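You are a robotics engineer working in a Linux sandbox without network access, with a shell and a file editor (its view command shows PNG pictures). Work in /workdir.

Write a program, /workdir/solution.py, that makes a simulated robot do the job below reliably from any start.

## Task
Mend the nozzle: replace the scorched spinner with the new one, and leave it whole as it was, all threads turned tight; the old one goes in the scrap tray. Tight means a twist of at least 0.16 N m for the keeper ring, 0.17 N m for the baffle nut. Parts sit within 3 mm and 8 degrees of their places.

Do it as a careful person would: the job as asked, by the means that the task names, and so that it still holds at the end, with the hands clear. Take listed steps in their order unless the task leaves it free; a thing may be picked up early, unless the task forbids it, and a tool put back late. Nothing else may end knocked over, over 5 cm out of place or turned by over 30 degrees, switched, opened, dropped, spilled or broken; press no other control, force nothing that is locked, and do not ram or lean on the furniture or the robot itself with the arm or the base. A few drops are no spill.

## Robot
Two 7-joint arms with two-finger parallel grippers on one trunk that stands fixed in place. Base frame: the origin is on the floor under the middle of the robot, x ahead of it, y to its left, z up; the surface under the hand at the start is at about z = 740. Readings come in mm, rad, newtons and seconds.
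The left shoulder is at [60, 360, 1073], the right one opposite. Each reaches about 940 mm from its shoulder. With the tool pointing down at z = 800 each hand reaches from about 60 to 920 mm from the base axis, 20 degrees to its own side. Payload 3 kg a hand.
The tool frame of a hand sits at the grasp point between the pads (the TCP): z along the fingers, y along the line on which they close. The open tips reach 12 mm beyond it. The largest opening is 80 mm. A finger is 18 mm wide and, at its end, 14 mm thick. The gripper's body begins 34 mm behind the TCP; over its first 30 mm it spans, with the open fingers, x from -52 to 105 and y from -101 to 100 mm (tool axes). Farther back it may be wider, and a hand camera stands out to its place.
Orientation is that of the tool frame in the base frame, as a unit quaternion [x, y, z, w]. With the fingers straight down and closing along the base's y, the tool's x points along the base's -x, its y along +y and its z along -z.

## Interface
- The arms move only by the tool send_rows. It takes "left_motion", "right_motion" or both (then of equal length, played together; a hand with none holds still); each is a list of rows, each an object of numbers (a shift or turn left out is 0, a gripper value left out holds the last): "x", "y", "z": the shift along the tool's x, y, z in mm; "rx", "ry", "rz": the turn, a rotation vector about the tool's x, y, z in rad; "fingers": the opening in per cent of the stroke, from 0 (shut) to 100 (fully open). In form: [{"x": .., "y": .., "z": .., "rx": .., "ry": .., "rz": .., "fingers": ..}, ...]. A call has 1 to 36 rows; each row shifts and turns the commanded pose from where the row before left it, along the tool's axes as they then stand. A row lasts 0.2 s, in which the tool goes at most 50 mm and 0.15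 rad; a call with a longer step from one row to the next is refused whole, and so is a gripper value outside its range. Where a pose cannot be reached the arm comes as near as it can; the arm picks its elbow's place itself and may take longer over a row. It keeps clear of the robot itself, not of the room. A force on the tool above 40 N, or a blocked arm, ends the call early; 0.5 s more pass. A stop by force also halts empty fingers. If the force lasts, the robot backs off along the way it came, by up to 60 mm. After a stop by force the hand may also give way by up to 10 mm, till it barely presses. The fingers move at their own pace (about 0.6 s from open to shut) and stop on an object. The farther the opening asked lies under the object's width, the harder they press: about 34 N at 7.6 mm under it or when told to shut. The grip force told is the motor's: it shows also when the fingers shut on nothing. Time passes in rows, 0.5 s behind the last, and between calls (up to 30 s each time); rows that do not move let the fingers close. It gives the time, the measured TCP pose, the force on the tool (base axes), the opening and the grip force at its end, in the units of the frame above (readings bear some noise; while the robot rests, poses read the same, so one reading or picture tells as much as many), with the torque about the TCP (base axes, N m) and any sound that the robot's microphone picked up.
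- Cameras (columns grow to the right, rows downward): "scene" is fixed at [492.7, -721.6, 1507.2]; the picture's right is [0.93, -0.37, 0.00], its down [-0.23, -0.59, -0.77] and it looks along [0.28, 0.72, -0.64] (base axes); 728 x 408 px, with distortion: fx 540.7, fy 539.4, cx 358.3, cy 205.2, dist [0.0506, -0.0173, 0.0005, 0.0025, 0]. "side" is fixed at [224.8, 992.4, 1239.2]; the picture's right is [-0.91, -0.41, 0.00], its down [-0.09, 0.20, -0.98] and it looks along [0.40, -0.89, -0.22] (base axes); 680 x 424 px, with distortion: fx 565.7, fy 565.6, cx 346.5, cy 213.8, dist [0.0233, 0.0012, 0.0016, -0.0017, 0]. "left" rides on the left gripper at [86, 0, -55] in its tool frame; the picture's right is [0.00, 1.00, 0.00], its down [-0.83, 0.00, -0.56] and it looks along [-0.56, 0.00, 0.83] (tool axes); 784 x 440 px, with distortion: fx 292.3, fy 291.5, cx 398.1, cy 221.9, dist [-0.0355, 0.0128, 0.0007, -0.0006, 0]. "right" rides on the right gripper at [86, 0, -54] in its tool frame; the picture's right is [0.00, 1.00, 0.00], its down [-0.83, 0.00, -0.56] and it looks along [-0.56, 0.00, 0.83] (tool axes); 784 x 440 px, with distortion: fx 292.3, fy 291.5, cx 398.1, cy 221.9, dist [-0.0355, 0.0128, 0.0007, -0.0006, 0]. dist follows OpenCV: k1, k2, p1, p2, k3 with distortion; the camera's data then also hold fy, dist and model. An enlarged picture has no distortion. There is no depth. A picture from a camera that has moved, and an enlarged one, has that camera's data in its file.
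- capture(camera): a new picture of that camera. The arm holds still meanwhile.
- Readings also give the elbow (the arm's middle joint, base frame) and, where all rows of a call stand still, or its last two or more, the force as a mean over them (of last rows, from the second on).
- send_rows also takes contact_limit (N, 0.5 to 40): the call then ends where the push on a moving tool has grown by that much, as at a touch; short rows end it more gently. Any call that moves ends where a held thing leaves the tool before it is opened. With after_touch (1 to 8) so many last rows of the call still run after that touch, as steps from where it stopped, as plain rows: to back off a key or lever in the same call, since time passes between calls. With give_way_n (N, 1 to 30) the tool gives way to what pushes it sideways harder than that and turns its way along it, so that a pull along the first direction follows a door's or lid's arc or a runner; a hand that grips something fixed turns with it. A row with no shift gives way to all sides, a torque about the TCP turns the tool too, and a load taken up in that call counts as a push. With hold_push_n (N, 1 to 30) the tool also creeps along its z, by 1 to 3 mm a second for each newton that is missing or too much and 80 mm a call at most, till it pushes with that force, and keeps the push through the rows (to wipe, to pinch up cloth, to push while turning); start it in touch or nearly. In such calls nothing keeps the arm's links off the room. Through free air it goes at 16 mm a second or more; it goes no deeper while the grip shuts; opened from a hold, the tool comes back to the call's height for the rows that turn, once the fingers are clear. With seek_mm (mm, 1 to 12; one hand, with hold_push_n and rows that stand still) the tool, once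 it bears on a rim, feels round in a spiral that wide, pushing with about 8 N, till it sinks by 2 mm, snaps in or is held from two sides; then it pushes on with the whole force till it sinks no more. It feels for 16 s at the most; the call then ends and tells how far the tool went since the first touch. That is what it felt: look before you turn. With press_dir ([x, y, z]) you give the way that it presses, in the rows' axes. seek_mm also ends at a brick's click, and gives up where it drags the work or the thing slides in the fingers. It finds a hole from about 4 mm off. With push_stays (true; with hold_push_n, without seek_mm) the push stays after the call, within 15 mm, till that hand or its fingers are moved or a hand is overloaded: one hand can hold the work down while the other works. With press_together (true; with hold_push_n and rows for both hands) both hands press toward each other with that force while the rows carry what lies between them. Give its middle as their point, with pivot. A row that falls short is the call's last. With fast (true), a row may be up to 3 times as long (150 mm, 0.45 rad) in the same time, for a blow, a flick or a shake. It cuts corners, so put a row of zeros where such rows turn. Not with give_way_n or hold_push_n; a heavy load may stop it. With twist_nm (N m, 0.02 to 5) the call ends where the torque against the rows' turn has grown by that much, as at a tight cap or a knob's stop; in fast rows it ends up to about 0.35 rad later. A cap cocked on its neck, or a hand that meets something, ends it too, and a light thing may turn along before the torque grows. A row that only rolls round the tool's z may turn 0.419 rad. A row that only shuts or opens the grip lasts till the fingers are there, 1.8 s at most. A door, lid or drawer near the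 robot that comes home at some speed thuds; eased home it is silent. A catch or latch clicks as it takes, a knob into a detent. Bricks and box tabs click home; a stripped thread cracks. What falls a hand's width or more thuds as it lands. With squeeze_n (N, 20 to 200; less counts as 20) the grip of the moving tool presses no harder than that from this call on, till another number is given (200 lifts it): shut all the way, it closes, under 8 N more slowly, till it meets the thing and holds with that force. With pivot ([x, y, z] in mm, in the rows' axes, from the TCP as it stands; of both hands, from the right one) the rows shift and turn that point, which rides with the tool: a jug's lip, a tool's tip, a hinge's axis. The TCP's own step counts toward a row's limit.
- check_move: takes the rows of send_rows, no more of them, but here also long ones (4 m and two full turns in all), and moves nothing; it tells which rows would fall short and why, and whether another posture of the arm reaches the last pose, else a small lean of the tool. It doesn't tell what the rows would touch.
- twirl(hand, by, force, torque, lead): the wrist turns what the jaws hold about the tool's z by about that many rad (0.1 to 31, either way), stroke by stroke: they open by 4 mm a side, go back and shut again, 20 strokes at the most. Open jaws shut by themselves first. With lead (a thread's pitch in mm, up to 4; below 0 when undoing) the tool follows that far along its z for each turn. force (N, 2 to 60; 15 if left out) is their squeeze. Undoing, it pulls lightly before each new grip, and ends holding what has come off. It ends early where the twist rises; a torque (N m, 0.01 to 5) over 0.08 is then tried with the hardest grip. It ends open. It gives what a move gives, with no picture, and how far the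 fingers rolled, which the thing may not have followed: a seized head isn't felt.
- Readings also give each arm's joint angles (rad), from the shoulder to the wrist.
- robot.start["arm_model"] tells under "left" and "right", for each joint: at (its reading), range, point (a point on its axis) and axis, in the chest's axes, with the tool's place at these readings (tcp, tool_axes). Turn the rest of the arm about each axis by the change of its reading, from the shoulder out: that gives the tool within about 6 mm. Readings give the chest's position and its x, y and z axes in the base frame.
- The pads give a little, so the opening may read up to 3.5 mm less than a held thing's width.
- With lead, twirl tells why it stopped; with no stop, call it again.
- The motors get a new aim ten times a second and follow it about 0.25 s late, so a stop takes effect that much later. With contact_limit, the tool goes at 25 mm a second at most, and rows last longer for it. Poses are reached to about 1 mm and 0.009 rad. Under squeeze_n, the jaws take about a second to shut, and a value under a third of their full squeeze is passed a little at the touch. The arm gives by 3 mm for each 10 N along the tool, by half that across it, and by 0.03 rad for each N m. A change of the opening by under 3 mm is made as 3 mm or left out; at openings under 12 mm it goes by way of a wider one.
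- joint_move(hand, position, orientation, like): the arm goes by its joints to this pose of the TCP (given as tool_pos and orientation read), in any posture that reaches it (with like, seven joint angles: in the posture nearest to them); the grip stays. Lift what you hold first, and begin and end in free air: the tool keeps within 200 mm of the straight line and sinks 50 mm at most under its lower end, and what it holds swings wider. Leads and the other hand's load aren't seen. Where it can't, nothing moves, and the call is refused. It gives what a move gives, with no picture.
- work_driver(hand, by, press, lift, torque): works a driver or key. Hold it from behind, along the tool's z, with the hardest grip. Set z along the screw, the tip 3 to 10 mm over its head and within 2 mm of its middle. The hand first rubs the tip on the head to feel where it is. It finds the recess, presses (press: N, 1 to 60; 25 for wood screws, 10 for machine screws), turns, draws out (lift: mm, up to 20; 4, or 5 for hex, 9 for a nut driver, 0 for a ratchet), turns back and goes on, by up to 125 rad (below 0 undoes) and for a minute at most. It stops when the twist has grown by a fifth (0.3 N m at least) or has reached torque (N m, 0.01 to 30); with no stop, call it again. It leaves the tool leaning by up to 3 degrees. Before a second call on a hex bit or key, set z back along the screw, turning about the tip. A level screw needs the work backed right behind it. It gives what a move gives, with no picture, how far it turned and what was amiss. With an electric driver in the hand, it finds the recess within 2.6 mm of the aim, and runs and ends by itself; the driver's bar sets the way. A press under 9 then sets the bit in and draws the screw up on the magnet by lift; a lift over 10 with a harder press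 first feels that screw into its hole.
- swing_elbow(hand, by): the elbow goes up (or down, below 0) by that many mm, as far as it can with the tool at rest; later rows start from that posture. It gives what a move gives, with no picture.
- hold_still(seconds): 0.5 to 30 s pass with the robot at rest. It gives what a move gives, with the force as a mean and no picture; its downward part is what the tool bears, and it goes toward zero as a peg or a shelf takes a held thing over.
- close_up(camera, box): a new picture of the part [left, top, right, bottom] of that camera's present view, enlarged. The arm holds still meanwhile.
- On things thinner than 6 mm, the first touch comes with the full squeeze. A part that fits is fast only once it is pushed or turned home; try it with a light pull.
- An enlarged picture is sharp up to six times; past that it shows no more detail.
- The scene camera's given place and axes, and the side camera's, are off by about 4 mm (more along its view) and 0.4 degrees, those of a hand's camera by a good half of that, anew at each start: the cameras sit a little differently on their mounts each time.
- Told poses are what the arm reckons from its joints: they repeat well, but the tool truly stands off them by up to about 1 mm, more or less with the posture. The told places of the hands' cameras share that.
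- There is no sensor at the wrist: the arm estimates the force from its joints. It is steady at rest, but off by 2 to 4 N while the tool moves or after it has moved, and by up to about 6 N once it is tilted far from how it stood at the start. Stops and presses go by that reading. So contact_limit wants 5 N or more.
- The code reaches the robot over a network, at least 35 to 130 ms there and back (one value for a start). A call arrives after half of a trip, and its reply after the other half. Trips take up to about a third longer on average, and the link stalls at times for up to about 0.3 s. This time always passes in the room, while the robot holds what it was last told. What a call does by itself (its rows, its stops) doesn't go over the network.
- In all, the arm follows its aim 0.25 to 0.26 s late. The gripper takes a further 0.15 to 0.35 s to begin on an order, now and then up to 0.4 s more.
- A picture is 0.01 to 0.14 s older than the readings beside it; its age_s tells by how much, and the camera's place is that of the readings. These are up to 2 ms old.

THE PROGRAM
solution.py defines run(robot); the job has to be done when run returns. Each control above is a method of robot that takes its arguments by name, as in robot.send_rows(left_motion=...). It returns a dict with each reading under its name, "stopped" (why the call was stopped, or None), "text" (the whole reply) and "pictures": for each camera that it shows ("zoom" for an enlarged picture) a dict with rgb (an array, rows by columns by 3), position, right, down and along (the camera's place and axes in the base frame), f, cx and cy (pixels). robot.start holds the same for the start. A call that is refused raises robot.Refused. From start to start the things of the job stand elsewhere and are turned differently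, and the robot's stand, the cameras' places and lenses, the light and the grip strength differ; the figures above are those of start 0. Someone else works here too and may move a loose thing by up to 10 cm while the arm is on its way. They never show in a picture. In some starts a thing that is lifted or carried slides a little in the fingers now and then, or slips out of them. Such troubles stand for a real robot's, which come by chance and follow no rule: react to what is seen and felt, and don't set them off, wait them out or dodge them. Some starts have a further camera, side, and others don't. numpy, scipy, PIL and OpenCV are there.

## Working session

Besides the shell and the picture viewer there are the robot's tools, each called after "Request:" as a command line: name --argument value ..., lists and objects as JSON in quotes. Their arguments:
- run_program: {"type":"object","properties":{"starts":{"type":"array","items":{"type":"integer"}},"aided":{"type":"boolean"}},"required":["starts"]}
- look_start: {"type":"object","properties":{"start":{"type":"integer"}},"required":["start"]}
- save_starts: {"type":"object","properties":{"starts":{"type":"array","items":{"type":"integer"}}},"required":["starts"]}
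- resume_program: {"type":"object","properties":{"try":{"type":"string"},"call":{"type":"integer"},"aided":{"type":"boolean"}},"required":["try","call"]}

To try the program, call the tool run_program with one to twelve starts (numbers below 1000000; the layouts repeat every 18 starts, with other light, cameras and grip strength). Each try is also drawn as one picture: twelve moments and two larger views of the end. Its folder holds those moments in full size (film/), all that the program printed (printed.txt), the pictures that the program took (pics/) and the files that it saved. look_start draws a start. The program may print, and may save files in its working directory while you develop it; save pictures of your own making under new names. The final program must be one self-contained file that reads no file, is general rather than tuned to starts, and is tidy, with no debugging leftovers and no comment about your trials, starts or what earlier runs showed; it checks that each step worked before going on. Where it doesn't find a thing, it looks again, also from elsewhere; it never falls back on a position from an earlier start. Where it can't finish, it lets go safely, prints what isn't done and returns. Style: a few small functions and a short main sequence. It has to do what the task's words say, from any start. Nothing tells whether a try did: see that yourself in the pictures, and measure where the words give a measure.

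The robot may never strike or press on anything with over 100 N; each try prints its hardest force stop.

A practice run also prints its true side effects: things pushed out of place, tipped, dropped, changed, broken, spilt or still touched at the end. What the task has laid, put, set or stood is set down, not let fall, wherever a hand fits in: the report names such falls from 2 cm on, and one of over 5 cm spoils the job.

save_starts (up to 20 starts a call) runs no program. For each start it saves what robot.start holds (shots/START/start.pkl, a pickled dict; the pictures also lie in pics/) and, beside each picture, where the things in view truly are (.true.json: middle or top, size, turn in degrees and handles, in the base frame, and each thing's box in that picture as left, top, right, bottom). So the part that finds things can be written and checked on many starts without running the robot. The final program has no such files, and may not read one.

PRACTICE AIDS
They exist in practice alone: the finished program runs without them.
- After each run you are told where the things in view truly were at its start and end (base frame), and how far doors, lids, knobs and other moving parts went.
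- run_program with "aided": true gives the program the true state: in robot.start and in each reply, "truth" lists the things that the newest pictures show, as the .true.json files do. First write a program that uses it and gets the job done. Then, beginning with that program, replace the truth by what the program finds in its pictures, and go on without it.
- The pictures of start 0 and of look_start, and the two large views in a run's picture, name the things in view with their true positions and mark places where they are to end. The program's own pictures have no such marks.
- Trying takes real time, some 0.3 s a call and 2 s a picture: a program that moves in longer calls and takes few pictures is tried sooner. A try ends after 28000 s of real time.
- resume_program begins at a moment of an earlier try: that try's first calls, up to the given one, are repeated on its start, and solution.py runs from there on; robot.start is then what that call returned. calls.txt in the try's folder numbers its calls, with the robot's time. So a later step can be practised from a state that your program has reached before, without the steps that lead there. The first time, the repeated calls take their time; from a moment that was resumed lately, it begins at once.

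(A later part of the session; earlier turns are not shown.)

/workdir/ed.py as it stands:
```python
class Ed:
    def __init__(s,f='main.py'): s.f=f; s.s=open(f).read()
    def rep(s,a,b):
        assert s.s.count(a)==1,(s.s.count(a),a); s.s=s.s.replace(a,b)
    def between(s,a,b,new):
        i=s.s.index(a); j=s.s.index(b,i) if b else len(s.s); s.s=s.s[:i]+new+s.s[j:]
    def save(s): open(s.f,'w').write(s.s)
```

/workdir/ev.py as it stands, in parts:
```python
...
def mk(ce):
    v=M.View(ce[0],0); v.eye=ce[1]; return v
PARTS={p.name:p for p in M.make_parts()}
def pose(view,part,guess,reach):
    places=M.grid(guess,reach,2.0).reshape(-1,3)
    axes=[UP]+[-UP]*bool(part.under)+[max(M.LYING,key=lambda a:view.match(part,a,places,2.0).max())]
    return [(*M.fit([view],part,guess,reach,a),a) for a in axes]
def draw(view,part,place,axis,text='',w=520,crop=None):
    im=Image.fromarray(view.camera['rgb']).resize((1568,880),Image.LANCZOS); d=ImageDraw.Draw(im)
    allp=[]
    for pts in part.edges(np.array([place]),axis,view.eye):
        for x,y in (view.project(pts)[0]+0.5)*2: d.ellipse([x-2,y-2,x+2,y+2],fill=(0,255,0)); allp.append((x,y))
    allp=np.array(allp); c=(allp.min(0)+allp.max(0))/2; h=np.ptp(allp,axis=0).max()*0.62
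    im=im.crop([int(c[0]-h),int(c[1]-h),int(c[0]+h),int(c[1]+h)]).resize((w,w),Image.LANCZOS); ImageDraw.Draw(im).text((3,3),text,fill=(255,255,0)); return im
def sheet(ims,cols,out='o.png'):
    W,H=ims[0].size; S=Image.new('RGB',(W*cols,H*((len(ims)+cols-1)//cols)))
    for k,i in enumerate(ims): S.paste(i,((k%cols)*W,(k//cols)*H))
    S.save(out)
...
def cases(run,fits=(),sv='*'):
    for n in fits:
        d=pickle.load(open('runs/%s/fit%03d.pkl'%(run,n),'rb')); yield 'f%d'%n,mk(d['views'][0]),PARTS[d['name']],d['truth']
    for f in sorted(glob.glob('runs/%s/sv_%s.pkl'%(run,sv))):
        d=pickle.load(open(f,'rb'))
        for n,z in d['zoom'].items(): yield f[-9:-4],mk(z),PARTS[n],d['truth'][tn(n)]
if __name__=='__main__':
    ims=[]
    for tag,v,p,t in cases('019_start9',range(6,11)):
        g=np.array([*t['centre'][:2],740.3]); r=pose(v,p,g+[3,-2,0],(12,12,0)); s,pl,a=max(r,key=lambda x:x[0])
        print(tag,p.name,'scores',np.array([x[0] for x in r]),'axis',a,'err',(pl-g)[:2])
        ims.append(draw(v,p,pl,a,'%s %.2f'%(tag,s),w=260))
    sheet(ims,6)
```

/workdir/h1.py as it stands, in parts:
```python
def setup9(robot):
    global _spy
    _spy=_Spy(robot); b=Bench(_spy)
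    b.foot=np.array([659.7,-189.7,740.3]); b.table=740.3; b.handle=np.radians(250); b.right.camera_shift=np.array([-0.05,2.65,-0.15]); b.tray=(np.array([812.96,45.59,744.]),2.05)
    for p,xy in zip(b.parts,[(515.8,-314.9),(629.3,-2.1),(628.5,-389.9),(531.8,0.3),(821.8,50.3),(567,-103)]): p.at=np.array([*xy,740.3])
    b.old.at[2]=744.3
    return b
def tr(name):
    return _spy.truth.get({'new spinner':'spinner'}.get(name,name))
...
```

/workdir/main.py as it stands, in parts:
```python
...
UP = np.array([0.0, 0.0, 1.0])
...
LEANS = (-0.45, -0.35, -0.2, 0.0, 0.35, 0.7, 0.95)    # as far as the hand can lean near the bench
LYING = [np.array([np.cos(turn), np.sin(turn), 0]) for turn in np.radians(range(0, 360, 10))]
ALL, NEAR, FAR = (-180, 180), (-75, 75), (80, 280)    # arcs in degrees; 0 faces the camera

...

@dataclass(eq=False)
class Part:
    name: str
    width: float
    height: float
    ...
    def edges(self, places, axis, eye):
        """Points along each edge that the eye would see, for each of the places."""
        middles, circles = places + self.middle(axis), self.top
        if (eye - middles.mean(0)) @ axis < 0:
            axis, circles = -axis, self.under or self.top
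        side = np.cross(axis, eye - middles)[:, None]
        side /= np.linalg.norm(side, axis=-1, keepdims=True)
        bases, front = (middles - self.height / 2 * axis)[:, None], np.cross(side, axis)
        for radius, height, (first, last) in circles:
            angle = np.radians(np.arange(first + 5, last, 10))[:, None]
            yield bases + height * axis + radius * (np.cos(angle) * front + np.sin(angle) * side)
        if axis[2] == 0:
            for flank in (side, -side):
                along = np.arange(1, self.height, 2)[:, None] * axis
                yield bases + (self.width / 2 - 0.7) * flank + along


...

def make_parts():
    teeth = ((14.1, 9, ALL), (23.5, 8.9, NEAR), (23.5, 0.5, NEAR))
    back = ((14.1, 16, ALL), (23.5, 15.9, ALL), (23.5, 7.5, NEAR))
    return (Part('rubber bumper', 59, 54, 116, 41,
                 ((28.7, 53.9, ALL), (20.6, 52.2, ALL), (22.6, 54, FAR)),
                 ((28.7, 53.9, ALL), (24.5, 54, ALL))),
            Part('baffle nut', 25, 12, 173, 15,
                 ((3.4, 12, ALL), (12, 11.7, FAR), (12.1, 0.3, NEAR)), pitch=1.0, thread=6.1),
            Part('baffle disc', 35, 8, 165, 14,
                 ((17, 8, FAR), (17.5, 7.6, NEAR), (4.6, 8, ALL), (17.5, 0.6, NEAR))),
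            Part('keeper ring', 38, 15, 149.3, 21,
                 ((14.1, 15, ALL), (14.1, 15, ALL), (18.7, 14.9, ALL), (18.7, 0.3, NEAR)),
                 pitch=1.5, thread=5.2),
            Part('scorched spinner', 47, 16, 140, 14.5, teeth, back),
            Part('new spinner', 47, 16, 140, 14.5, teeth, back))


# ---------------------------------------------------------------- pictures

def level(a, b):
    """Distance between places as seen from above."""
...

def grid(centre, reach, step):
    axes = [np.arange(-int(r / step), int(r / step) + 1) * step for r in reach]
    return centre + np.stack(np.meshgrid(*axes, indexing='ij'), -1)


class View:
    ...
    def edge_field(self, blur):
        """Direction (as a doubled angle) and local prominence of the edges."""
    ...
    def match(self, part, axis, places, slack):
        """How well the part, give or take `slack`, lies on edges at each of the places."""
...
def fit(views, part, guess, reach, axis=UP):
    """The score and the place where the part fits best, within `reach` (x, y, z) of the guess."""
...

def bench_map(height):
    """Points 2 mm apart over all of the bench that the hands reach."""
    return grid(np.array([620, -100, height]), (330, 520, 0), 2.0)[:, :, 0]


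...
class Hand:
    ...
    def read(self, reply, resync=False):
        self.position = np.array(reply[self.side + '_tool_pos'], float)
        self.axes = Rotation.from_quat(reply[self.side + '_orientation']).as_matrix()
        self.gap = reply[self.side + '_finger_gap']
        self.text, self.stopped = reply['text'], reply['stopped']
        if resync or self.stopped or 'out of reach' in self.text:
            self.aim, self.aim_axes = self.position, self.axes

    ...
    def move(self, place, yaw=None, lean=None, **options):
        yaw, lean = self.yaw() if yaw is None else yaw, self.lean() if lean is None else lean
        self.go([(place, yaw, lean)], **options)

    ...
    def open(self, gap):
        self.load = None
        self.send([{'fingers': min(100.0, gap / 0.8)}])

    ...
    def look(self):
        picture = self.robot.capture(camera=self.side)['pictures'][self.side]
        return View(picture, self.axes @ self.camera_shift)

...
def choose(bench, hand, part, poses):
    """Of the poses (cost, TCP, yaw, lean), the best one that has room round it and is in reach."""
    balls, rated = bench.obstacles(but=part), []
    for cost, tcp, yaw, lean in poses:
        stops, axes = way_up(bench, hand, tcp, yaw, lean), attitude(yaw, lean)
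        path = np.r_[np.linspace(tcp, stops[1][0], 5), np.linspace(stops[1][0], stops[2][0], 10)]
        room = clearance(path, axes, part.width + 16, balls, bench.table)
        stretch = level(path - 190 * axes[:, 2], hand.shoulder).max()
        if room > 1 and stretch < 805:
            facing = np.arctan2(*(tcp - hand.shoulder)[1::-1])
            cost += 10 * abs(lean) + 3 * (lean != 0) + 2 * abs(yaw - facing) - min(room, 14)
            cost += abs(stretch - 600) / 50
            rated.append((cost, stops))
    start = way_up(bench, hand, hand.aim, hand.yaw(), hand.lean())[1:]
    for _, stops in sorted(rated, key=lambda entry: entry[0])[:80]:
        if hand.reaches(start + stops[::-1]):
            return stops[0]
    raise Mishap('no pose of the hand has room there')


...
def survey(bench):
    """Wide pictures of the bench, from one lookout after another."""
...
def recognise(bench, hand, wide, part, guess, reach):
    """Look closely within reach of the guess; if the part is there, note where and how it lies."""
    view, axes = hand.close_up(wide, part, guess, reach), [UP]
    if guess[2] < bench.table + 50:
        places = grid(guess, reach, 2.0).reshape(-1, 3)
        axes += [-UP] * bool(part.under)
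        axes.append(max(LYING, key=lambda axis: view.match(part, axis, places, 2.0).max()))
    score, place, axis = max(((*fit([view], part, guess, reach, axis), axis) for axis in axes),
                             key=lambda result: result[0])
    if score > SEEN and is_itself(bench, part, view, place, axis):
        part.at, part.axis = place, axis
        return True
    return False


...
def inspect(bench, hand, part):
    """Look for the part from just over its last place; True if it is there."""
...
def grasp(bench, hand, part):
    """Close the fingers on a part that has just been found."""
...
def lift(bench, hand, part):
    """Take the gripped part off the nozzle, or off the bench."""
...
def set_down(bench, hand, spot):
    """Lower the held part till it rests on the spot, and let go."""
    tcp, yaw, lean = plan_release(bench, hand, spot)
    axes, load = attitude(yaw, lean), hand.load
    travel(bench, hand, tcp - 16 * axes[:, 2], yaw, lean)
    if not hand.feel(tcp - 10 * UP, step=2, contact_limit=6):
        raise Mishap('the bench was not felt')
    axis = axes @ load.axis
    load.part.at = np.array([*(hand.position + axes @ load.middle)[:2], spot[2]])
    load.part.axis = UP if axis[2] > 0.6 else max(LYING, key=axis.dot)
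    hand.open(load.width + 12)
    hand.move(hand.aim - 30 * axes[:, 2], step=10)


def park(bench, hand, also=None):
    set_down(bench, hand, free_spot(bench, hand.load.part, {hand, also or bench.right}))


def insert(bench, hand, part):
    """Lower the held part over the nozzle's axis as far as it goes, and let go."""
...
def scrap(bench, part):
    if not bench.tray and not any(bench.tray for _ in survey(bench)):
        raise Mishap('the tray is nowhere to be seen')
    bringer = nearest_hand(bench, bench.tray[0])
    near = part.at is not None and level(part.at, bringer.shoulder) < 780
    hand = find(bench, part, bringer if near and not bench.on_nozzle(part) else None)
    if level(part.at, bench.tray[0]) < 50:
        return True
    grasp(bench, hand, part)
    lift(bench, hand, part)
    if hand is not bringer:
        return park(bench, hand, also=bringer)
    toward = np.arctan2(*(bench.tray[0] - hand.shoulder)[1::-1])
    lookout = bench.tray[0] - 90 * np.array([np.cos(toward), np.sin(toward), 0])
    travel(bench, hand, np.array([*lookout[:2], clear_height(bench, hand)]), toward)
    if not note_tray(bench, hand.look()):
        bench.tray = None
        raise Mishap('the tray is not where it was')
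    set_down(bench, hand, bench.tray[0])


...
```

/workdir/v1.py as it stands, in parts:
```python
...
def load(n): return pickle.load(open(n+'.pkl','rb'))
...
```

```bash
cd /workdir && cat > h3.py <<'EOF'
def run(robot):
    b=setup9(robot); h=b.right
    st=[(b.bumper,(502,-71)),(b.keeper,(515,-314)),(b.nut,(636,-379)),(b.new,(497,186)),(b.disc,(504,92))]
    for p,xy in st: p.at=np.array([*xy,b.table])
    for _ in survey(b): pass
    p=b.disc; p.axis=np.array([0,-1.,0])
    grasp(b,h,p); lift(b,h,p); park(b,h)
    inspect(b,h,p); print(tr(p.name))
    h.move(h.aim-25*UP); recognise(b,h,h.look(),p,p.at,(3,3,0))
EOF
cat main.py debug.py h1.py h3.py > solution.py
```

```text
(no output)
```

Request:
resume_program --try "020_start9" --call 526 --aided true

```text
start 9: the program ran to its end; ended at 1260 s after 35 calls; force stops 0; side effects: none; picture: runs/023_start9/film.png
truly, at the start (base frame, mm): spinner middle [567.0, -103.0, 748.0], turned 20.0 degrees; baffle disc middle [660.0, -190.0, 909.0], turned -20.0 degrees; keeper ring middle [660.0, -190.0, 897.0], turned -20.0 degrees; baffle nut middle [660.0, -190.0, 919.0], turned -20.0 degrees; rubber bumper middle [660.0, -190.0, 883.0], turned -20.0 degrees; scrap top [814.0, 48.0, 744.0], turned -63.0 degrees; scrap tray middle [814.0, 48.0, 755.0], turned -63.0 degrees
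truly, at the end (base frame, mm): spinner middle [497.0, 186.0, 748.0], turned -3.0 degrees; baffle disc middle [631.0, 5.0, 744.0], turned 12.0 degrees; keeper ring middle [515.0, -314.0, 748.0], turned -23.0 degrees; baffle nut middle [636.0, -379.0, 746.0], turned -84.0 degrees; rubber bumper middle [502.0, -71.0, 767.0], turned 12.0 degrees; scorched spinner middle [820.0, 48.0, 752.0], turned 49.0 degrees; scrap top [815.0, 48.0, 744.0], turned -63.0 degrees; scrap tray middle [815.0, 48.0, 755.0], turned -63.0 degrees; leaflet middle [888.0, -278.0, 873.0], turned -102.0 degrees
c #11
 choose baffle disc #11
  plan (array([503.89,  90.41, 765.64]), np.float64(1.499999999999998), -0.2)
    #13 1209s send_ right=1 [400.7, -129.5, 1080.5] yaw 0.00 lean 0.15 F [2.1, 0.6, 0.5] gap 49.6 
    #14 1213s send_ right=14 [504.5, 80.3, 951.6] yaw 1.50 lean -0.20 F [0.4, 0.3, 1.5] gap 49.6 
    #15 1220s send_ right=34 conta=10 [504.4, 84.5, 789.8] yaw 1.50 lean -0.20 F [1.6, -0.5, 2.0] gap 49.6 
    #16 1222s send_ right=7 conta=8 [504.0, 90.7, 764.9] yaw 1.50 lean -0.20 F [0.4, -0.1, 0.1] gap 49.6 
    #17 1224s send_ right=1 squee=200 [503.9, 90.7, 765.0] yaw 1.50 lean -0.20 F [0.5, -0.1, 0.1] gap 34.1 
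 lift baffle disc #17
    #18 1225s send_ right=3 [503.1, 86.5, 784.5] yaw 1.50 lean -0.20 F [0.8, 1.1, 0.5] gap 34.1 
 park #18
 choose baffle disc #18
  plan (array([627.56,   2.17, 759.84]), np.float64(2.099999999999998), 0.7)
    #20 1228s send_ right=10 [502.8, 80.3, 965.6] yaw 1.50 lean -0.20 F [1.5, 0.3, -0.3] gap 33.9 
    #21 1230s send_ right=11 [604.0, 43.0, 965.3] yaw 2.10 lean 0.70 F [-0.9, -2.0, 1.9] gap 34.1 
    #22 1238s send_ right=36 conta=10 [613.4, 26.0, 794.7] yaw 2.10 lean 0.70 F [-1.6, -0.7, 1.6] gap 34.1 
    #23 1240s send_ right=6 conta=10 [622.1, 11.1, 773.2] yaw 2.10 lean 0.70 F [-1.4, 0.4, 1.3] gap 34.1 
    #24 1243s send_ right=13 conta=6 [626.4, 4.3, 758.9] yaw 2.10 lean 0.70 F [-2.2, -1.1, 1.3] gap 33.9 >> stopped in row 11 (right hand): touch
    #25 1244s send_ right=1 [625.7, 5.3, 758.7] yaw 2.10 lean 0.70 F [-1.5, -1.9, 0.6] gap 47.0 
    #26 1245s send_ right=4 [616.1, 21.3, 781.2] yaw 2.10 lean 0.70 F [-1.6, -1.3, -0.1] gap 47.0 
 choose baffle disc #26
  plan (array([628.84,   0.13, 754.3 ]), np.float64(0.8999999999999984), 0.0)
    #28 1248s send_ right=10 [601.1, 46.3, 952.1] yaw 2.10 lean 0.70 F [-1.7, -0.8, 1.0] gap 47.0 
    #29 1251s send_ right=14 [628.6, -0.0, 951.4] yaw 0.90 lean -0.00 F [-0.2, 0.3, 0.2] gap 47.0 
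    #30 1258s send_ right=30 conta=10 [628.9, 0.7, 808.2] yaw 0.90 lean -0.00 F [0.3, 0.9, 0.0] gap 47.0 
  FIT1 inspect baffle disc [630.24   5.28 740.3 ] score 0.92 d_guess [1.4  5.15 0.  ] err [-0.76  0.28  0.3 ] tilt 0 yaw 12.0
{'name': 'baffle disc', 'centre': [631.0, 5.0, 744.0], 'size': [35.0, 35.0, 8.0], 'yaw': 12.0, 'tilt': 0, 'foot_top_z': [740.0, 748.0]}
    #33 1260s send_ right=1 [629.1, -0.4, 784.0] yaw 0.90 lean -0.00 F [-0.8, 0.0, -0.2] gap 47.0 
  FIT2 run baffle disc [629.84   5.28 740.3 ] score 0.95 d_guess [-0.4  0.   0. ] err [-1.16  0.28  0.3 ] tilt 0 yaw 12.0
```

```bash
cd /workdir && sed -i 's/p.axis=np.array(\[0,-1.,0\])/p.axis=np.array([0,1.,0])/' h3.py && cat main.py debug.py h1.py h3.py > solution.py
```

```text
(no output)
```

Request:
resume_program --try "020_start9" --call 526 --aided true

```text
start 9: the program ran to its end; ended at 1265 s after 35 calls; force stops 0; side effects: none; picture: runs/024_start9/film.png
truly, at the start (base frame, mm): spinner middle [567.0, -103.0, 748.0], turned 20.0 degrees; baffle disc middle [660.0, -190.0, 909.0], turned -20.0 degrees; keeper ring middle [660.0, -190.0, 897.0], turned -20.0 degrees; baffle nut middle [660.0, -190.0, 919.0], turned -20.0 degrees; rubber bumper middle [660.0, -190.0, 883.0], turned -20.0 degrees; scrap top [814.0, 48.0, 744.0], turned -63.0 degrees; scrap tray middle [814.0, 48.0, 755.0], turned -63.0 degrees
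truly, at the end (base frame, mm): spinner middle [497.0, 186.0, 748.0], turned -3.0 degrees; baffle disc middle [632.0, -1.0, 744.0], turned -130.0 degrees; keeper ring middle [515.0, -314.0, 748.0], turned -23.0 degrees; baffle nut middle [636.0, -379.0, 746.0], turned -84.0 degrees; rubber bumper middle [502.0, -71.0, 767.0], turned 12.0 degrees; scorched spinner middle [820.0, 48.0, 752.0], turned 49.0 degrees; scrap top [815.0, 48.0, 744.0], turned -63.0 degrees; scrap tray middle [815.0, 48.0, 755.0], turned -63.0 degrees; leaflet middle [888.0, -278.0, 873.0], turned -102.0 degrees
  plan (array([503.81,  94.74, 765.31]), np.float64(-1.5000000000000002), -0.35)
    #13 1209s send_ right=1 [400.6, -130.1, 1079.8] yaw 0.00 lean 0.14 F [1.5, 0.8, 0.3] gap 49.6 
    #14 1213s send_ right=15 [502.4, 112.6, 952.5] yaw -1.50 lean -0.35 F [0.2, 0.3, -0.2] gap 49.6 
    #15 1220s send_ right=34 conta=10 [503.5, 103.3, 788.4] yaw -1.50 lean -0.35 F [1.3, -0.1, -0.2] gap 49.6 
    #16 1222s send_ right=7 conta=8 [503.7, 94.7, 764.8] yaw -1.50 lean -0.35 F [0.3, -0.1, 0.1] gap 49.6 
    #17 1224s send_ right=1 squee=200 [503.7, 94.8, 765.0] yaw -1.50 lean -0.35 F [0.2, -0.2, 0.3] gap 33.8 
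 lift baffle disc #17
    #18 1224s send_ right=2 [503.0, 101.7, 784.2] yaw -1.50 lean -0.35 F [1.1, 0.3, -0.7] gap 33.8 
 park #18
 choose baffle disc #18
  plan (array([627.55,   2.18, 758.56]), np.float64(2.099999999999998), 0.7)
    #20 1227s send_ right=10 [502.2, 113.8, 965.8] yaw -1.50 lean -0.35 F [0.5, -0.2, -1.2] gap 33.8 
    #21 1235s send_ right=34 [604.0, 43.9, 965.1] yaw 2.10 lean 0.70 F [-0.7, 0.3, 0.7] gap 33.8 
    #22 1242s send_ right=36 conta=10 [612.1, 30.3, 797.6] yaw 2.10 lean 0.70 F [-2.1, 0.5, 1.7] gap 33.8 
    #23 1244s send_ right=7 conta=10 [622.8, 11.2, 771.7] yaw 2.10 lean 0.70 F [-0.9, -0.5, 1.3] gap 33.8 
    #24 1247s send_ right=13 conta=6 [626.5, 6.8, 758.4] yaw 2.10 lean 0.70 F [-1.1, -1.0, 1.2] gap 33.8 >> stopped in row 11 (right hand): touch
    #25 1248s send_ right=1 [626.5, 6.8, 758.4] yaw 2.10 lean 0.70 F [-1.1, -1.2, 0.6] gap 46.7 
    #26 1250s send_ right=4 [616.0, 22.9, 780.8] yaw 2.11 lean 0.70 F [-1.7, -0.6, 0.6] gap 46.7 
 choose baffle disc #26
  plan (array([628.95,   2.62, 754.3 ]), np.float64(0.8999999999999984), 0.0)
    #28 1252s send_ right=10 [601.5, 48.1, 952.8] yaw 2.11 lean 0.70 F [-2.2, -0.2, 0.8] gap 46.7 
    #29 1256s send_ right=14 [628.7, 2.9, 952.3] yaw 0.90 lean -0.00 F [0.3, 0.1, 0.4] gap 46.7 
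    #30 1262s send_ right=30 conta=10 [628.8, 2.3, 808.9] yaw 0.90 lean -0.00 F [0.0, 0.6, 1.2] gap 46.7 
  FIT1 inspect baffle disc [631.55  -0.13 740.3 ] score 0.91 d_guess [ 2.6  -2.75  0.  ] err [-0.45  0.87  0.3 ] tilt 180 yaw -130.0
{'name': 'baffle disc', 'centre': [632.0, -1.0, 744.0], 'size': [35.0, 35.0, 8.0], 'yaw': -130.0, 'tilt': 180, 'foot_top_z': [740.0, 748.0]}
    #33 1265s send_ right=1 [629.1, 2.5, 784.3] yaw 0.90 lean -0.00 F [-0.1, 0.3, 1.3] gap 46.7 
  FIT2 run baffle disc [631.4   -0.13 740.3 ] score 0.96 d_guess [-0.15  0.    0.  ] err [-0.6   0.87  0.3 ] tilt 180 yaw -130.0
```

```bash
cd /workdir && python - <<'EOF'
import pickle,numpy as np
from PIL import Image
fs=['runs/023_start9/fit002.pkl','runs/024_start9/fit002.pkl']
S=Image.new('RGB',(1400,700))
for k,f in enumerate(fs):
    d=pickle.load(open(f,'rb')); a=d['views'][-1][0]['rgb']; S.paste(Image.fromarray(a[:,172:612]).resize((700,700),Image.LANCZOS),(700*k,0))
S.save('o.png')
EOF
```

```text
(no output)
```

View /workdir/o.png

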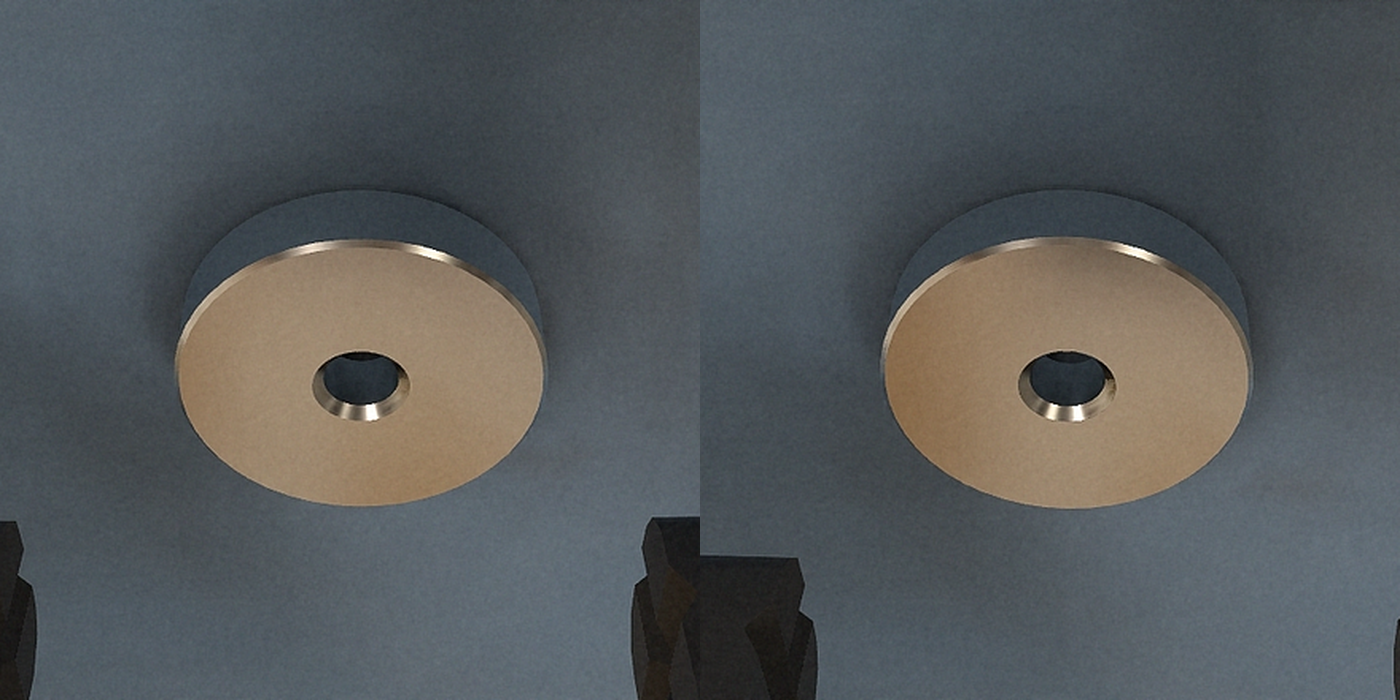

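```bash
cd /workdir && cat > /tmp/e.py <<'EOF'
import sys; sys.path.insert(0,'/workdir')
from ed import Ed
e=Ed()
e.rep("LYING = [np.array([np.cos(turn), np.sin(turn), 0]) for turn in np.radians(range(0, 360, 10))]\n","")
e.between("        if axis[2] == 0:\n","\n\n@dataclass\nclass Load","""        if axis[2] == 0:
            for flank in (side, -side):
                along = np.arange(1, self.height, 2)[:, None] * axis
                yield bases + (self.width / 2 - 0.7) * flank + along
""")
e.between("def make_parts","# ---------------------------------------------------------------- pictures",'''def make_parts():
    teeth = ((14.1, 9, ALL), (23.5, 8.9, NEAR), (23.5, 0.5, NEAR))
    back = ((14.1, 15, FAR), (15.1, 16, ALL), (23.3, 16, ALL), (23.5, 7.5, NEAR))
    return (Part('rubber bumper', 59, 54, 116, 41,
                 ((28.7, 53.9, ALL), (20.6, 52.2, ALL), (22.6, 54, FAR), (28.7, 0.3, NEAR)),
                 ((28.4, 53.9, ALL), (24.6, 52.6, ALL), (25.1, 54, NEAR), (28.7, 0.3, NEAR))),
            Part('baffle nut', 25, 12, 173, 15,
                 ((3.4, 12, ALL), (12, 11.7, FAR), (12.1, 0.3, NEAR)),
                 ((3.3, 11.2, ALL), (12, 11.7, FAR), (12.1, 0.3, NEAR)), pitch=1.0, thread=6.1),
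            Part('baffle disc', 35, 8, 165, 14,
                 ((17, 8, FAR), (17.5, 7.6, NEAR), (4.6, 8, ALL), (17.5, 0.6, NEAR))),
            Part('keeper ring', 38, 15, 149.3, 21,
                 ((14.1, 15, ALL), (14.1, 15, ALL), (18.7, 14.9, ALL), (18.7, 0.3, NEAR)),
                 ((14.1, 14, ALL), (15.1, 15, ALL), (18.7, 14.9, ALL), (18.7, 0.3, NEAR)),
                 pitch=1.5, thread=5.2),
            Part('scorched spinner', 47, 16, 140, 14.5, teeth, back),
            Part('new spinner', 47, 16, 140, 14.5, teeth, back))


''')
e.rep('''def grid(centre''','''def heading(turn):
    return np.array([np.cos(turn), np.sin(turn), 0.0])


def bearing(vector):
    return np.arctan2(vector[1], vector[0])


def grid(centre''')
e.rep('''def bench_map(height):''','''def lying_axis(view, part, guess, reach):
    """The level axis with which the part fits best, if it lies on its side."""
    turn, places = 0.0, grid(guess, reach, 2.0).reshape(-1, 3)
    for span, step, slack in ((180, 10, 2.0), (8, 2, 1.0)):
        turn = max(turn + np.radians(range(-span, span + 1, step)),
                   key=lambda trial: view.match(part, heading(trial), places, slack).max())
        best = places[view.match(part, heading(turn), places, slack).argmax()]
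        places = grid(best, (3, 3, 0), 0.75).reshape(-1, 3)
    return heading(turn)


def bench_map(height):''')
e.rep("""        places = grid(guess, reach, 2.0).reshape(-1, 3)
        axes += [-UP] * bool(part.under)
        axes.append(max(LYING, key=lambda axis: view.match(part, axis, places, 2.0).max()))
""","""        axes += [-UP] * bool(part.under) + [lying_axis(view, part, guess, reach)]
""")
e.rep("max(LYING, key=axis.dot)","heading(bearing(axis))")
e.rep("np.arctan2(*(tcp - hand.shoulder)[1::-1])","bearing(tcp - hand.shoulder)")
e.rep("np.arctan2(*(bench.tray[0] - hand.shoulder)[1::-1])","bearing(bench.tray[0] - hand.shoulder)")
e.rep("90 * np.array([np.cos(toward), np.sin(toward), 0])","90 * heading(toward)")
e.save()
EOF
python /tmp/e.py && python - <<'EOF'
import re
s=open('/workdir/ev.py').read()
s=s.replace("""    places=M.grid(guess,reach,2.0).reshape(-1,3)
    axes=[UP]+[-UP]*bool(part.under)+[max(M.LYING,key=lambda a:view.match(part,a,places,2.0).max())]
    return [(*M.fit([view],part,guess,reach,a),a) for a in axes]""","""    axes=[UP,-UP,M.lying_axis(view,part,guess,reach)]
    return [(*M.fit([view],part,guess,reach,a),a) for a in axes]""")
s=s[:s.index("if __name__")]+'''
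if __name__=='__main__':
    ims=[]
    for tag,v,p,t in [*cases('019_start9',range(6,11)),*cases('022_start9',range(1,5))]:
        g=np.array([*t['centre'][:2],740.3]); r=pose(v,p,g+[3,-2,0],(12,12,0)); s,pl,a=max(r,key=lambda x:x[0])
        print(tag,'%-14s'%p.name,'tilt',t['tilt'],'scores',np.array([x[0] for x in r]),'axis',a,'err',(pl-g)[:2],'dist %.0f'%np.linalg.norm(v.eye-g))
        ims.append(draw(v,p,pl,a,'%s %.2f'%(tag,s),w=224))
    sheet(ims[:28],7)
'''
open('/workdir/ev.py','w').write(s)
EOF
cd /workdir && time python ev.py
```

```text
f6 rubber bumper  tilt 90 scores [0.21 0.17 0.48] axis [0.07 1.   0.  ] err [-1.    0.55] dist 161
f7 keeper ring    tilt 90 scores [0.22 0.22 0.68] axis [-0.24  0.97  0.  ] err [ 0.4  -3.15] dist 154
f8 baffle nut     tilt 90 scores [0.31 0.25 0.61] axis [-0.85  0.53  0.  ] err [ 1.   -1.55] dist 152
f9 new spinner    tilt 90 scores [0.27 0.19 0.73] axis [ 0.64 -0.77  0.  ] err [ 2.   -4.75] dist 158
f10 baffle disc    tilt 90 scores [0.16 0.16 0.45] axis [-0.07 -1.    0.  ] err [ 0.   -1.15] dist 153
side0 rubber bumper  tilt 90 scores [0.21 0.21 0.7 ] axis [-0.07 -1.    0.  ] err [0.   0.25] dist 412
side0 baffle nut     tilt 90 scores [0.31 0.29 0.7 ] axis [-0.88  0.47  0.  ] err [-6. -8.] dist 470
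side0 baffle disc    tilt 90 scores [0.25 0.25 0.54] axis [ 0.03 -1.    0.  ] err [-0.9  -1.15] dist 463
side0 keeper ring    tilt 90 scores [0.41 0.34 0.74] axis [ 0.24 -0.97  0.  ] err [ 0.15 -0.75] dist 519
side0 new spinner    tilt 90 scores [0.23 0.25 0.62] axis [-0.64  0.77  0.  ] err [0.25 0.15] dist 567
side1 rubber bumper  tilt 90 scores [0.2  0.26 0.71] axis [0.07 1.   0.  ] err [0.4 0. ] dist 497
side1 baffle nut     tilt 90 scores [0.27 0.27 0.65] axis [ 0.83 -0.56  0.  ] err [-0.85 -0.45] dist 435
side1 baffle disc    tilt 90 scores [0.29 0.29 0.67] axis [ 0.07 -1.    0.  ] err [-1.15 -0.85] dist 412
side1 keeper ring    tilt 90 scores [0.31 0.29 0.34] axis [0.98 0.21 0.  ] err [9.85 6.95] dist 682
side1 new spinner    tilt 90 scores [0.23 0.21 0.5 ] axis [-0.62  0.79  0.  ] err [0.85 0.8 ] dist 737
side2 rubber bumper  tilt 90 scores [0.23 0.23 0.83] axis [0.07 1.   0.  ] err [-1.15 -0.85] dist 450
side2 baffle nut     tilt 90 scores [0.29 0.27 0.53] axis [ 0.98 -0.17  0.  ] err [2.85 4.15] dist 616
side2 baffle disc    tilt 90 scores [0.28 0.28 0.38] axis [-1. -0.  0.] err [11.6 -6. ] dist 621
side2 keeper ring    tilt 90 scores [0.26 0.21 0.62] axis [ 0.21 -0.98  0.  ] err [-0.55 -0.4 ] dist 411
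side2 new spinner    tilt 90 scores [0.25 0.2  0.49] axis [-0.64  0.77  0.  ] err [-0.55  0.  ] dist 439
side3 rubber bumper  tilt 90 scores [0. 0. 0.] axis [0. 0. 1.] err [ -9. -14.] dist 435
side3 baffle nut     tilt 90 scores [0.31 0.3  0.62] axis [-0.85  0.53  0.  ] err [-0.85 -1.6 ] dist 466
side3 baffle disc    tilt 90 scores [0.02 0.02 0.01] axis [0. 0. 1.] err [14.  7.] dist 486
side3 keeper ring    tilt 90 scores [0.13 0.12 0.28] axis [ 0.98 -0.21  0.  ] err [14.4   9.15] dist 512
side3 new spinner    tilt 90 scores [0.19 0.17 0.54] axis [-0.62  0.79  0.  ] err [ 0.4 -0.2] dist 529
side4 rubber bumper  tilt 90 scores [0.2  0.2  0.71] axis [-0.07 -1.    0.  ] err [-1.    0.25] dist 437
side4 baffle nut     tilt 90 scores [0.32 0.28 0.72] axis [-0.85  0.53  0.  ] err [-1.6  -0.75] dist 531
side4 baffle disc    tilt 90 scores [0.2  0.2  0.69] axis [ 0.07 -1.    0.  ] err [-1.75 -1.6 ] dist 495
side4 keeper ring    tilt 90 scores [0.34 0.29 0.78] axis [ 0.21 -0.98  0.  ] err [-0.15 -0.15] dist 557
side4 new spinner    tilt 90 scores [0.27 0.29 0.65] axis [-0.62  0.79  0.  ] err [-0.6  0.6] dist 633
f1 rubber bumper  tilt 180 scores [0.5  0.86 0.31] axis [-0. -0. -1.] err [-0.75  0.55] dist 187
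f2 keeper ring    tilt 180 scores [0.82 0.89 0.32] axis [-0. -0. -1.] err [0.25 0.25] dist 157
f3 baffle nut     tilt 180 scores [0.84 0.91 0.31] axis [-0. -0. -1.] err [ 0.4  -0.25] dist 150
f4 new spinner    tilt 180 scores [0.59 0.89 0.35] axis [-0. -0. -1.] err [-1.4  0.6] dist 151
flip0 rubber bumper  tilt 180 scores [0.43 0.7  0.23] axis [-0. -0. -1.] err [-1.15 -1.15] dist 412
flip0 baffle nut     tilt 180 scores [0.89 0.99 0.4 ] axis [-0. -0. -1.] err [ 0.   -0.25] dist 501
flip0 baffle disc    tilt 90 scores [0.21 0.21 0.7 ] axis [ 0.07 -1.    0.  ] err [-1.25 -1.4 ] dist 464
flip0 keeper ring    tilt 180 scores [0.76 0.92 0.3 ] axis [-0. -0. -1.] err [-0.15 -0.25] dist 449
flip0 new spinner    tilt 180 scores [0.9  0.86 0.39] axis [0. 0. 1.] err [-2.15  3.75] dist 515
flip1 rubber bumper  tilt 180 scores [0.41 0.79 0.31] axis [-0. -0. -1.] err [-0.75 -0.15] dist 441
flip1 baffle nut     tilt 180 scores [0.85 1.03 0.64] axis [-0. -0. -1.] err [0.55 0.  ] dist 650
flip1 baffle disc    tilt 90 scores [0.3  0.3  0.72] axis [ 0.07 -1.    0.  ] err [ 0.25 -0.75] dist 411
flip1 keeper ring    tilt 180 scores [0.86 0.93 0.56] axis [-0. -0. -1.] err [ 0.4  -0.25] dist 578
flip1 new spinner    tilt 180 scores [0.9  0.93 0.26] axis [-0. -0. -1.] err [-1.6  -0.25] dist 421
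flip2 rubber bumper  tilt 180 scores [0.43 0.84 0.41] axis [-0. -0. -1.] err [-1.4  -0.75] dist 510
flip2 baffle nut     tilt 180 scores [0.75 0.76 0.54] axis [-0. -0. -1.] err [-0.35 -0.15] dist 423
flip2 baffle disc    tilt 90 scores [0.31 0.31 0.4 ] axis [-1. -0.  0.] err [12.   -1.05] dist 621
flip2 keeper ring    tilt 180 scores [0.67 0.85 0.22] axis [-0. -0. -1.] err [-0.4  0. ] dist 413
flip2 new spinner    tilt 180 scores [0. 0. 0.] axis [0. 0. 1.] err [ -9. -14.] dist 695
flip3 rubber bumper  tilt 180 scores [0.03 0.03 0.06] axis [ 1.   -0.03  0.  ] err [ 9.85 -2.45] dist 431
flip3 baffle nut     tilt 180 scores [0.83 0.91 0.6 ] axis [-0. -0. -1.] err [-0.15 -0.6 ] dist 467
flip3 baffle disc    tilt 90 scores [0.02 0.02 0.02] axis [0. 0. 1.] err [13.  1.] dist 487
flip3 keeper ring    tilt 180 scores [0.08 0.08 0.12] axis [1.   0.03 0.  ] err [13.7  2.6] dist 452
flip3 new spinner    tilt 180 scores [0.03 0.01 0.  ] axis [0. 0. 1.] err [14.85  2.45] dist 542
flip4 rubber bumper  tilt 180 scores [0.45 0.82 0.35] axis [-0. -0. -1.] err [-1.25 -0.4 ] dist 447
flip4 baffle nut     tilt 180 scores [0.93 1.05 0.65] axis [-0. -0. -1.] err [-0.4   0.15] dist 571
flip4 baffle disc    tilt 90 scores [0.21 0.21 0.3 ] axis [ 0.74 -0.67  0.  ] err [10.15 -4.25] dist 495
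flip4 keeper ring    tilt 180 scores [0.84 0.91 0.4 ] axis [-0. -0. -1.] err [0.   0.45] dist 487
flip4 new spinner    tilt 180 scores [0.87 0.88 0.44] axis [-0. -0. -1.] err [-2.25 -0.85] dist 541
real	2m9.463s
user	1m48.058s
sys	0m21.069s
```

View /workdir/o.png

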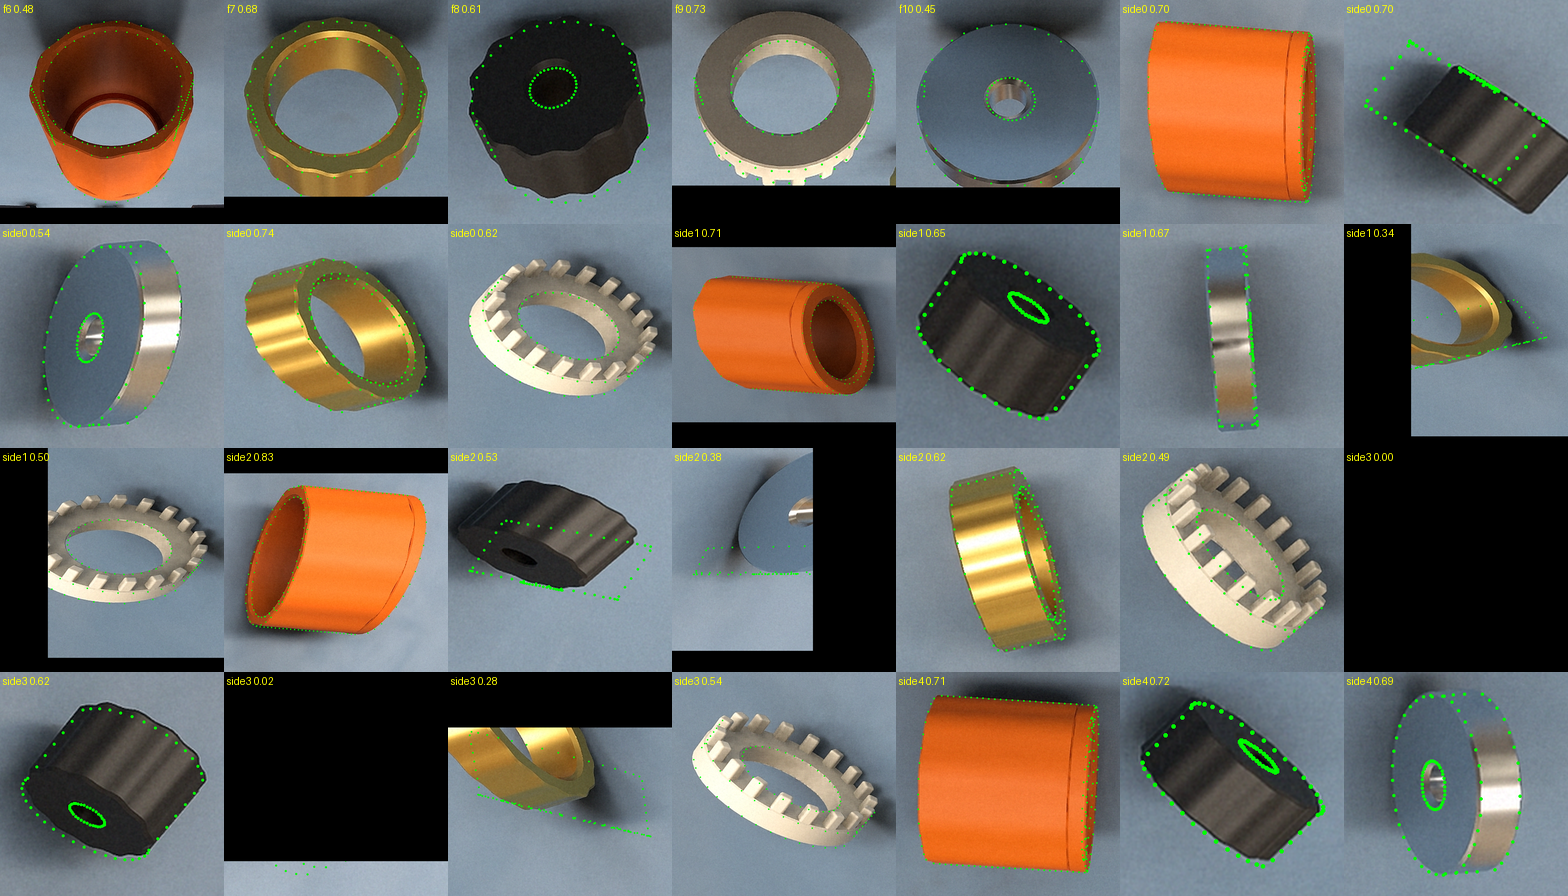

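```bash
cd /workdir && cat > /tmp/e.py <<'EOF'
import sys; sys.path.insert(0,'/workdir')
from ed import Ed
e=Ed()
e.rep("""        if (eye - middles.mean(0)) @ axis < 0:
            axis, circles = -axis, self.under or self.top
""","""        sight = eye - middles.mean(0)
        if sight @ axis < 0:
            axis, circles = -axis, self.under or self.top
        if sight @ axis < 0.2 * np.linalg.norm(sight):
            circles = [circle for circle in circles if circle[0] > self.width / 2 - 2]
""")
e.rep("back = ((14.1, 15, FAR), (15.1, 16, ALL), (23.3, 16, ALL), (23.5, 7.5, NEAR))","back = ((14.1, 15, ALL), (23.3, 16, ALL), (23.3, 16, FAR), (23.5, 7.5, NEAR))")
e.between("def lying_axis","def bench_map",'''def lying_axis(view, part, guess, reach):
    """The level axis with which the part fits best; near its last one, if it lay on its side."""
    turn, places = bearing(part.axis), grid(guess, reach, 2.0).reshape(-1, 3)
    for span, step, slack in ((180 if part.axis[2] else 80, 10, 2.0), (8, 2, 1.0)):
        turn = max(turn + np.radians(range(-span, span + 1, step)),
                   key=lambda trial: view.match(part, heading(trial), places, slack).max())
        best = places[view.match(part, heading(turn), places, slack).argmax()]
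        places = grid(best, (3, 3, 0), 0.75).reshape(-1, 3)
    return heading(turn)


''')
e.rep("""        field = self.edge_field(slack * self.camera['f'] / np.linalg.norm(self.eye - places.mean(0)))
""","""        blur = slack * self.camera['f'] / np.linalg.norm(self.eye - places.mean(0)) / 2
        blur = round(max(0.8, blur), 1)
        if blur not in self.fields:
            self.fields[blur] = self.edge_field(blur)
""")
e.rep("cv2.remap(field, pixels","cv2.remap(self.fields[blur], pixels")
e.rep("        blur = max(0.8, blur / 2)\n","")
e.rep("""        self.light = np.log(picture['rgb'].astype(np.float32) + 15)
""","""        self.light = np.log(picture['rgb'].astype(np.float32) + 15)
        self.fields = {}
""")
e.rep("from dataclasses import dataclass, field, replace","from dataclasses import dataclass, field, replace")
e.save()
EOF
python /tmp/e.py && cat > t11.py <<'EOF'
from ev import *
import os
rows={}
for f in sorted(glob.glob('runs/01[6-8]_*/fit*.pkl')+glob.glob('runs/021_*/fit*.pkl')):
    d=pickle.load(open(f,'rb')); t=d['truth']
    if not t or t['tilt']>10 or t['centre'][2]>790 or len(d['views'])!=1 or np.linalg.norm(np.array(t['centre'][:2])-d['place'][:2])>6: continue
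    v=mk(d['views'][0]); p=PARTS[d['name']]
    if not p.under: continue
    g=d['place'].copy(); r=[M.fit([v],p,g,(8,8,0),a)[0] for a in (UP,-UP)]
    rows.setdefault((p.name,np.linalg.norm(v.eye-g)>250),[]).append(r)
for k,r in sorted(rows.items()):
    r=np.array(r); print(k,len(r),'up',r[:,0].min().round(2),r[:,0].mean().round(2),'margin',np.sort(r[:,0]-r[:,1])[:6])
EOF
(time python ev.py) 2>&1 | grep -E "^f[0-9]|nut|spinner|real" & python t11.py > /tmp/t11.txt; wait; cat /tmp/t11.txt
```

```text
f6 rubber bumper  tilt 90 scores [0.21 0.17 0.48] axis [0.07 1.   0.  ] err [-1.    0.55] dist 161
f7 keeper ring    tilt 90 scores [0.22 0.22 0.68] axis [-0.24  0.97  0.  ] err [ 0.4  -3.15] dist 154
f8 baffle nut     tilt 90 scores [0.31 0.25 0.61] axis [-0.85  0.53  0.  ] err [ 1.   -1.55] dist 152
f9 new spinner    tilt 90 scores [0.27 0.24 0.73] axis [ 0.64 -0.77  0.  ] err [ 2.   -4.75] dist 158
f10 baffle disc    tilt 90 scores [0.16 0.16 0.45] axis [-0.07 -1.    0.  ] err [ 0.   -1.15] dist 153
side0 baffle nut     tilt 90 scores [0.31 0.29 0.88] axis [ 0.83 -0.56  0.  ] err [-1.15 -0.6 ] dist 470
side0 new spinner    tilt 90 scores [0.23 0.27 0.62] axis [-0.64  0.77  0.  ] err [0.25 0.15] dist 567
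side1 baffle nut     tilt 90 scores [0.27 0.27 0.65] axis [ 0.83 -0.56  0.  ] err [-0.85 -0.45] dist 435
side1 new spinner    tilt 90 scores [0.23 0.19 0.5 ] axis [-0.62  0.79  0.  ] err [0.85 0.8 ] dist 737
side2 baffle nut     tilt 90 scores [0.29 0.27 0.79] axis [ 0.83 -0.56  0.  ] err [-2.15 -1.3 ] dist 616
side2 new spinner    tilt 90 scores [0.25 0.21 0.49] axis [-0.64  0.77  0.  ] err [-0.55  0.  ] dist 439
side3 baffle nut     tilt 90 scores [0.31 0.3  0.62] axis [-0.85  0.53  0.  ] err [-0.85 -1.6 ] dist 466
side3 new spinner    tilt 90 scores [0.19 0.2  0.54] axis [-0.62  0.79  0.  ] err [ 0.4 -0.2] dist 529
side4 baffle nut     tilt 90 scores [0.32 0.28 0.68] axis [-0.81  0.59  0.  ] err [-1.85 -0.6 ] dist 531
side4 new spinner    tilt 90 scores [0.27 0.3  0.65] axis [-0.62  0.79  0.  ] err [-0.6  0.6] dist 633
f1 rubber bumper  tilt 180 scores [0.5  0.86 0.31] axis [-0. -0. -1.] err [-0.75  0.55] dist 187
f2 keeper ring    tilt 180 scores [0.82 0.89 0.32] axis [-0. -0. -1.] err [0.25 0.25] dist 157
f3 baffle nut     tilt 180 scores [0.84 0.91 0.31] axis [-0. -0. -1.] err [ 0.4  -0.25] dist 150
f4 new spinner    tilt 180 scores [0.59 1.03 0.35] axis [-0. -0. -1.] err [-1.55  0.45] dist 151
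flip0 baffle nut     tilt 180 scores [0.89 0.99 0.4 ] axis [-0. -0. -1.] err [ 0.   -0.25] dist 501
flip0 new spinner    tilt 180 scores [0.9  1.01 0.37] axis [-0. -0. -1.] err [-2.4  -1.25] dist 515
flip1 baffle nut     tilt 180 scores [0.85 1.03 0.39] axis [-0. -0. -1.] err [0.55 0.  ] dist 650
flip1 new spinner    tilt 180 scores [0.9  1.07 0.29] axis [-0. -0. -1.] err [-1.6  -0.25] dist 421
flip2 baffle nut     tilt 180 scores [0.75 0.76 0.34] axis [-0. -0. -1.] err [-0.35 -0.15] dist 423
flip2 new spinner    tilt 180 scores [0. 0. 0.] axis [0. 0. 1.] err [ -9. -14.] dist 695
flip3 baffle nut     tilt 180 scores [0.83 0.91 0.32] axis [-0. -0. -1.] err [-0.15 -0.6 ] dist 467
flip3 new spinner    tilt 180 scores [0.03 0.01 0.  ] axis [0. 0. 1.] err [14.85  2.45] dist 542
flip4 baffle nut     tilt 180 scores [0.93 1.05 0.65] axis [-0. -0. -1.] err [-0.4   0.15] dist 571
flip4 new spinner    tilt 180 scores [0.87 1.   0.52] axis [-0. -0. -1.] err [-2.4 -1. ] dist 541
real	0m13.306s
('baffle nut', np.False_) 17 up 0.84 0.88 margin [-0.    0.01  0.01  0.02  0.02  0.02]
('baffle nut', np.True_) 4 up 0.97 1.01 margin [0.01 0.02 0.04 0.04]
('keeper ring', np.False_) 16 up 0.91 0.98 margin [0.33 0.34 0.35 0.35 0.35 0.35]
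('keeper ring', np.True_) 2 up 1.02 1.03 margin [0.33 0.34]
('new spinner', np.False_) 12 up 0.75 1.0 margin [0.23 0.47 0.58 0.64 0.66 0.71]
('new spinner', np.True_) 17 up 0.96 1.03 margin [0.33 0.34 0.34 0.34 0.35 0.36]
('rubber bumper', np.False_) 20 up 0.88 0.96 margin [0.37 0.38 0.39 0.4  0.4  0.4 ]
('rubber bumper', np.True_) 3 up 0.98 1.01 margin [0.59 0.6  0.6 ]
('scorched spinner', np.False_) 11 up 0.74 0.91 margin [0.43 0.53 0.53 0.58 0.6  0.6 ]
```

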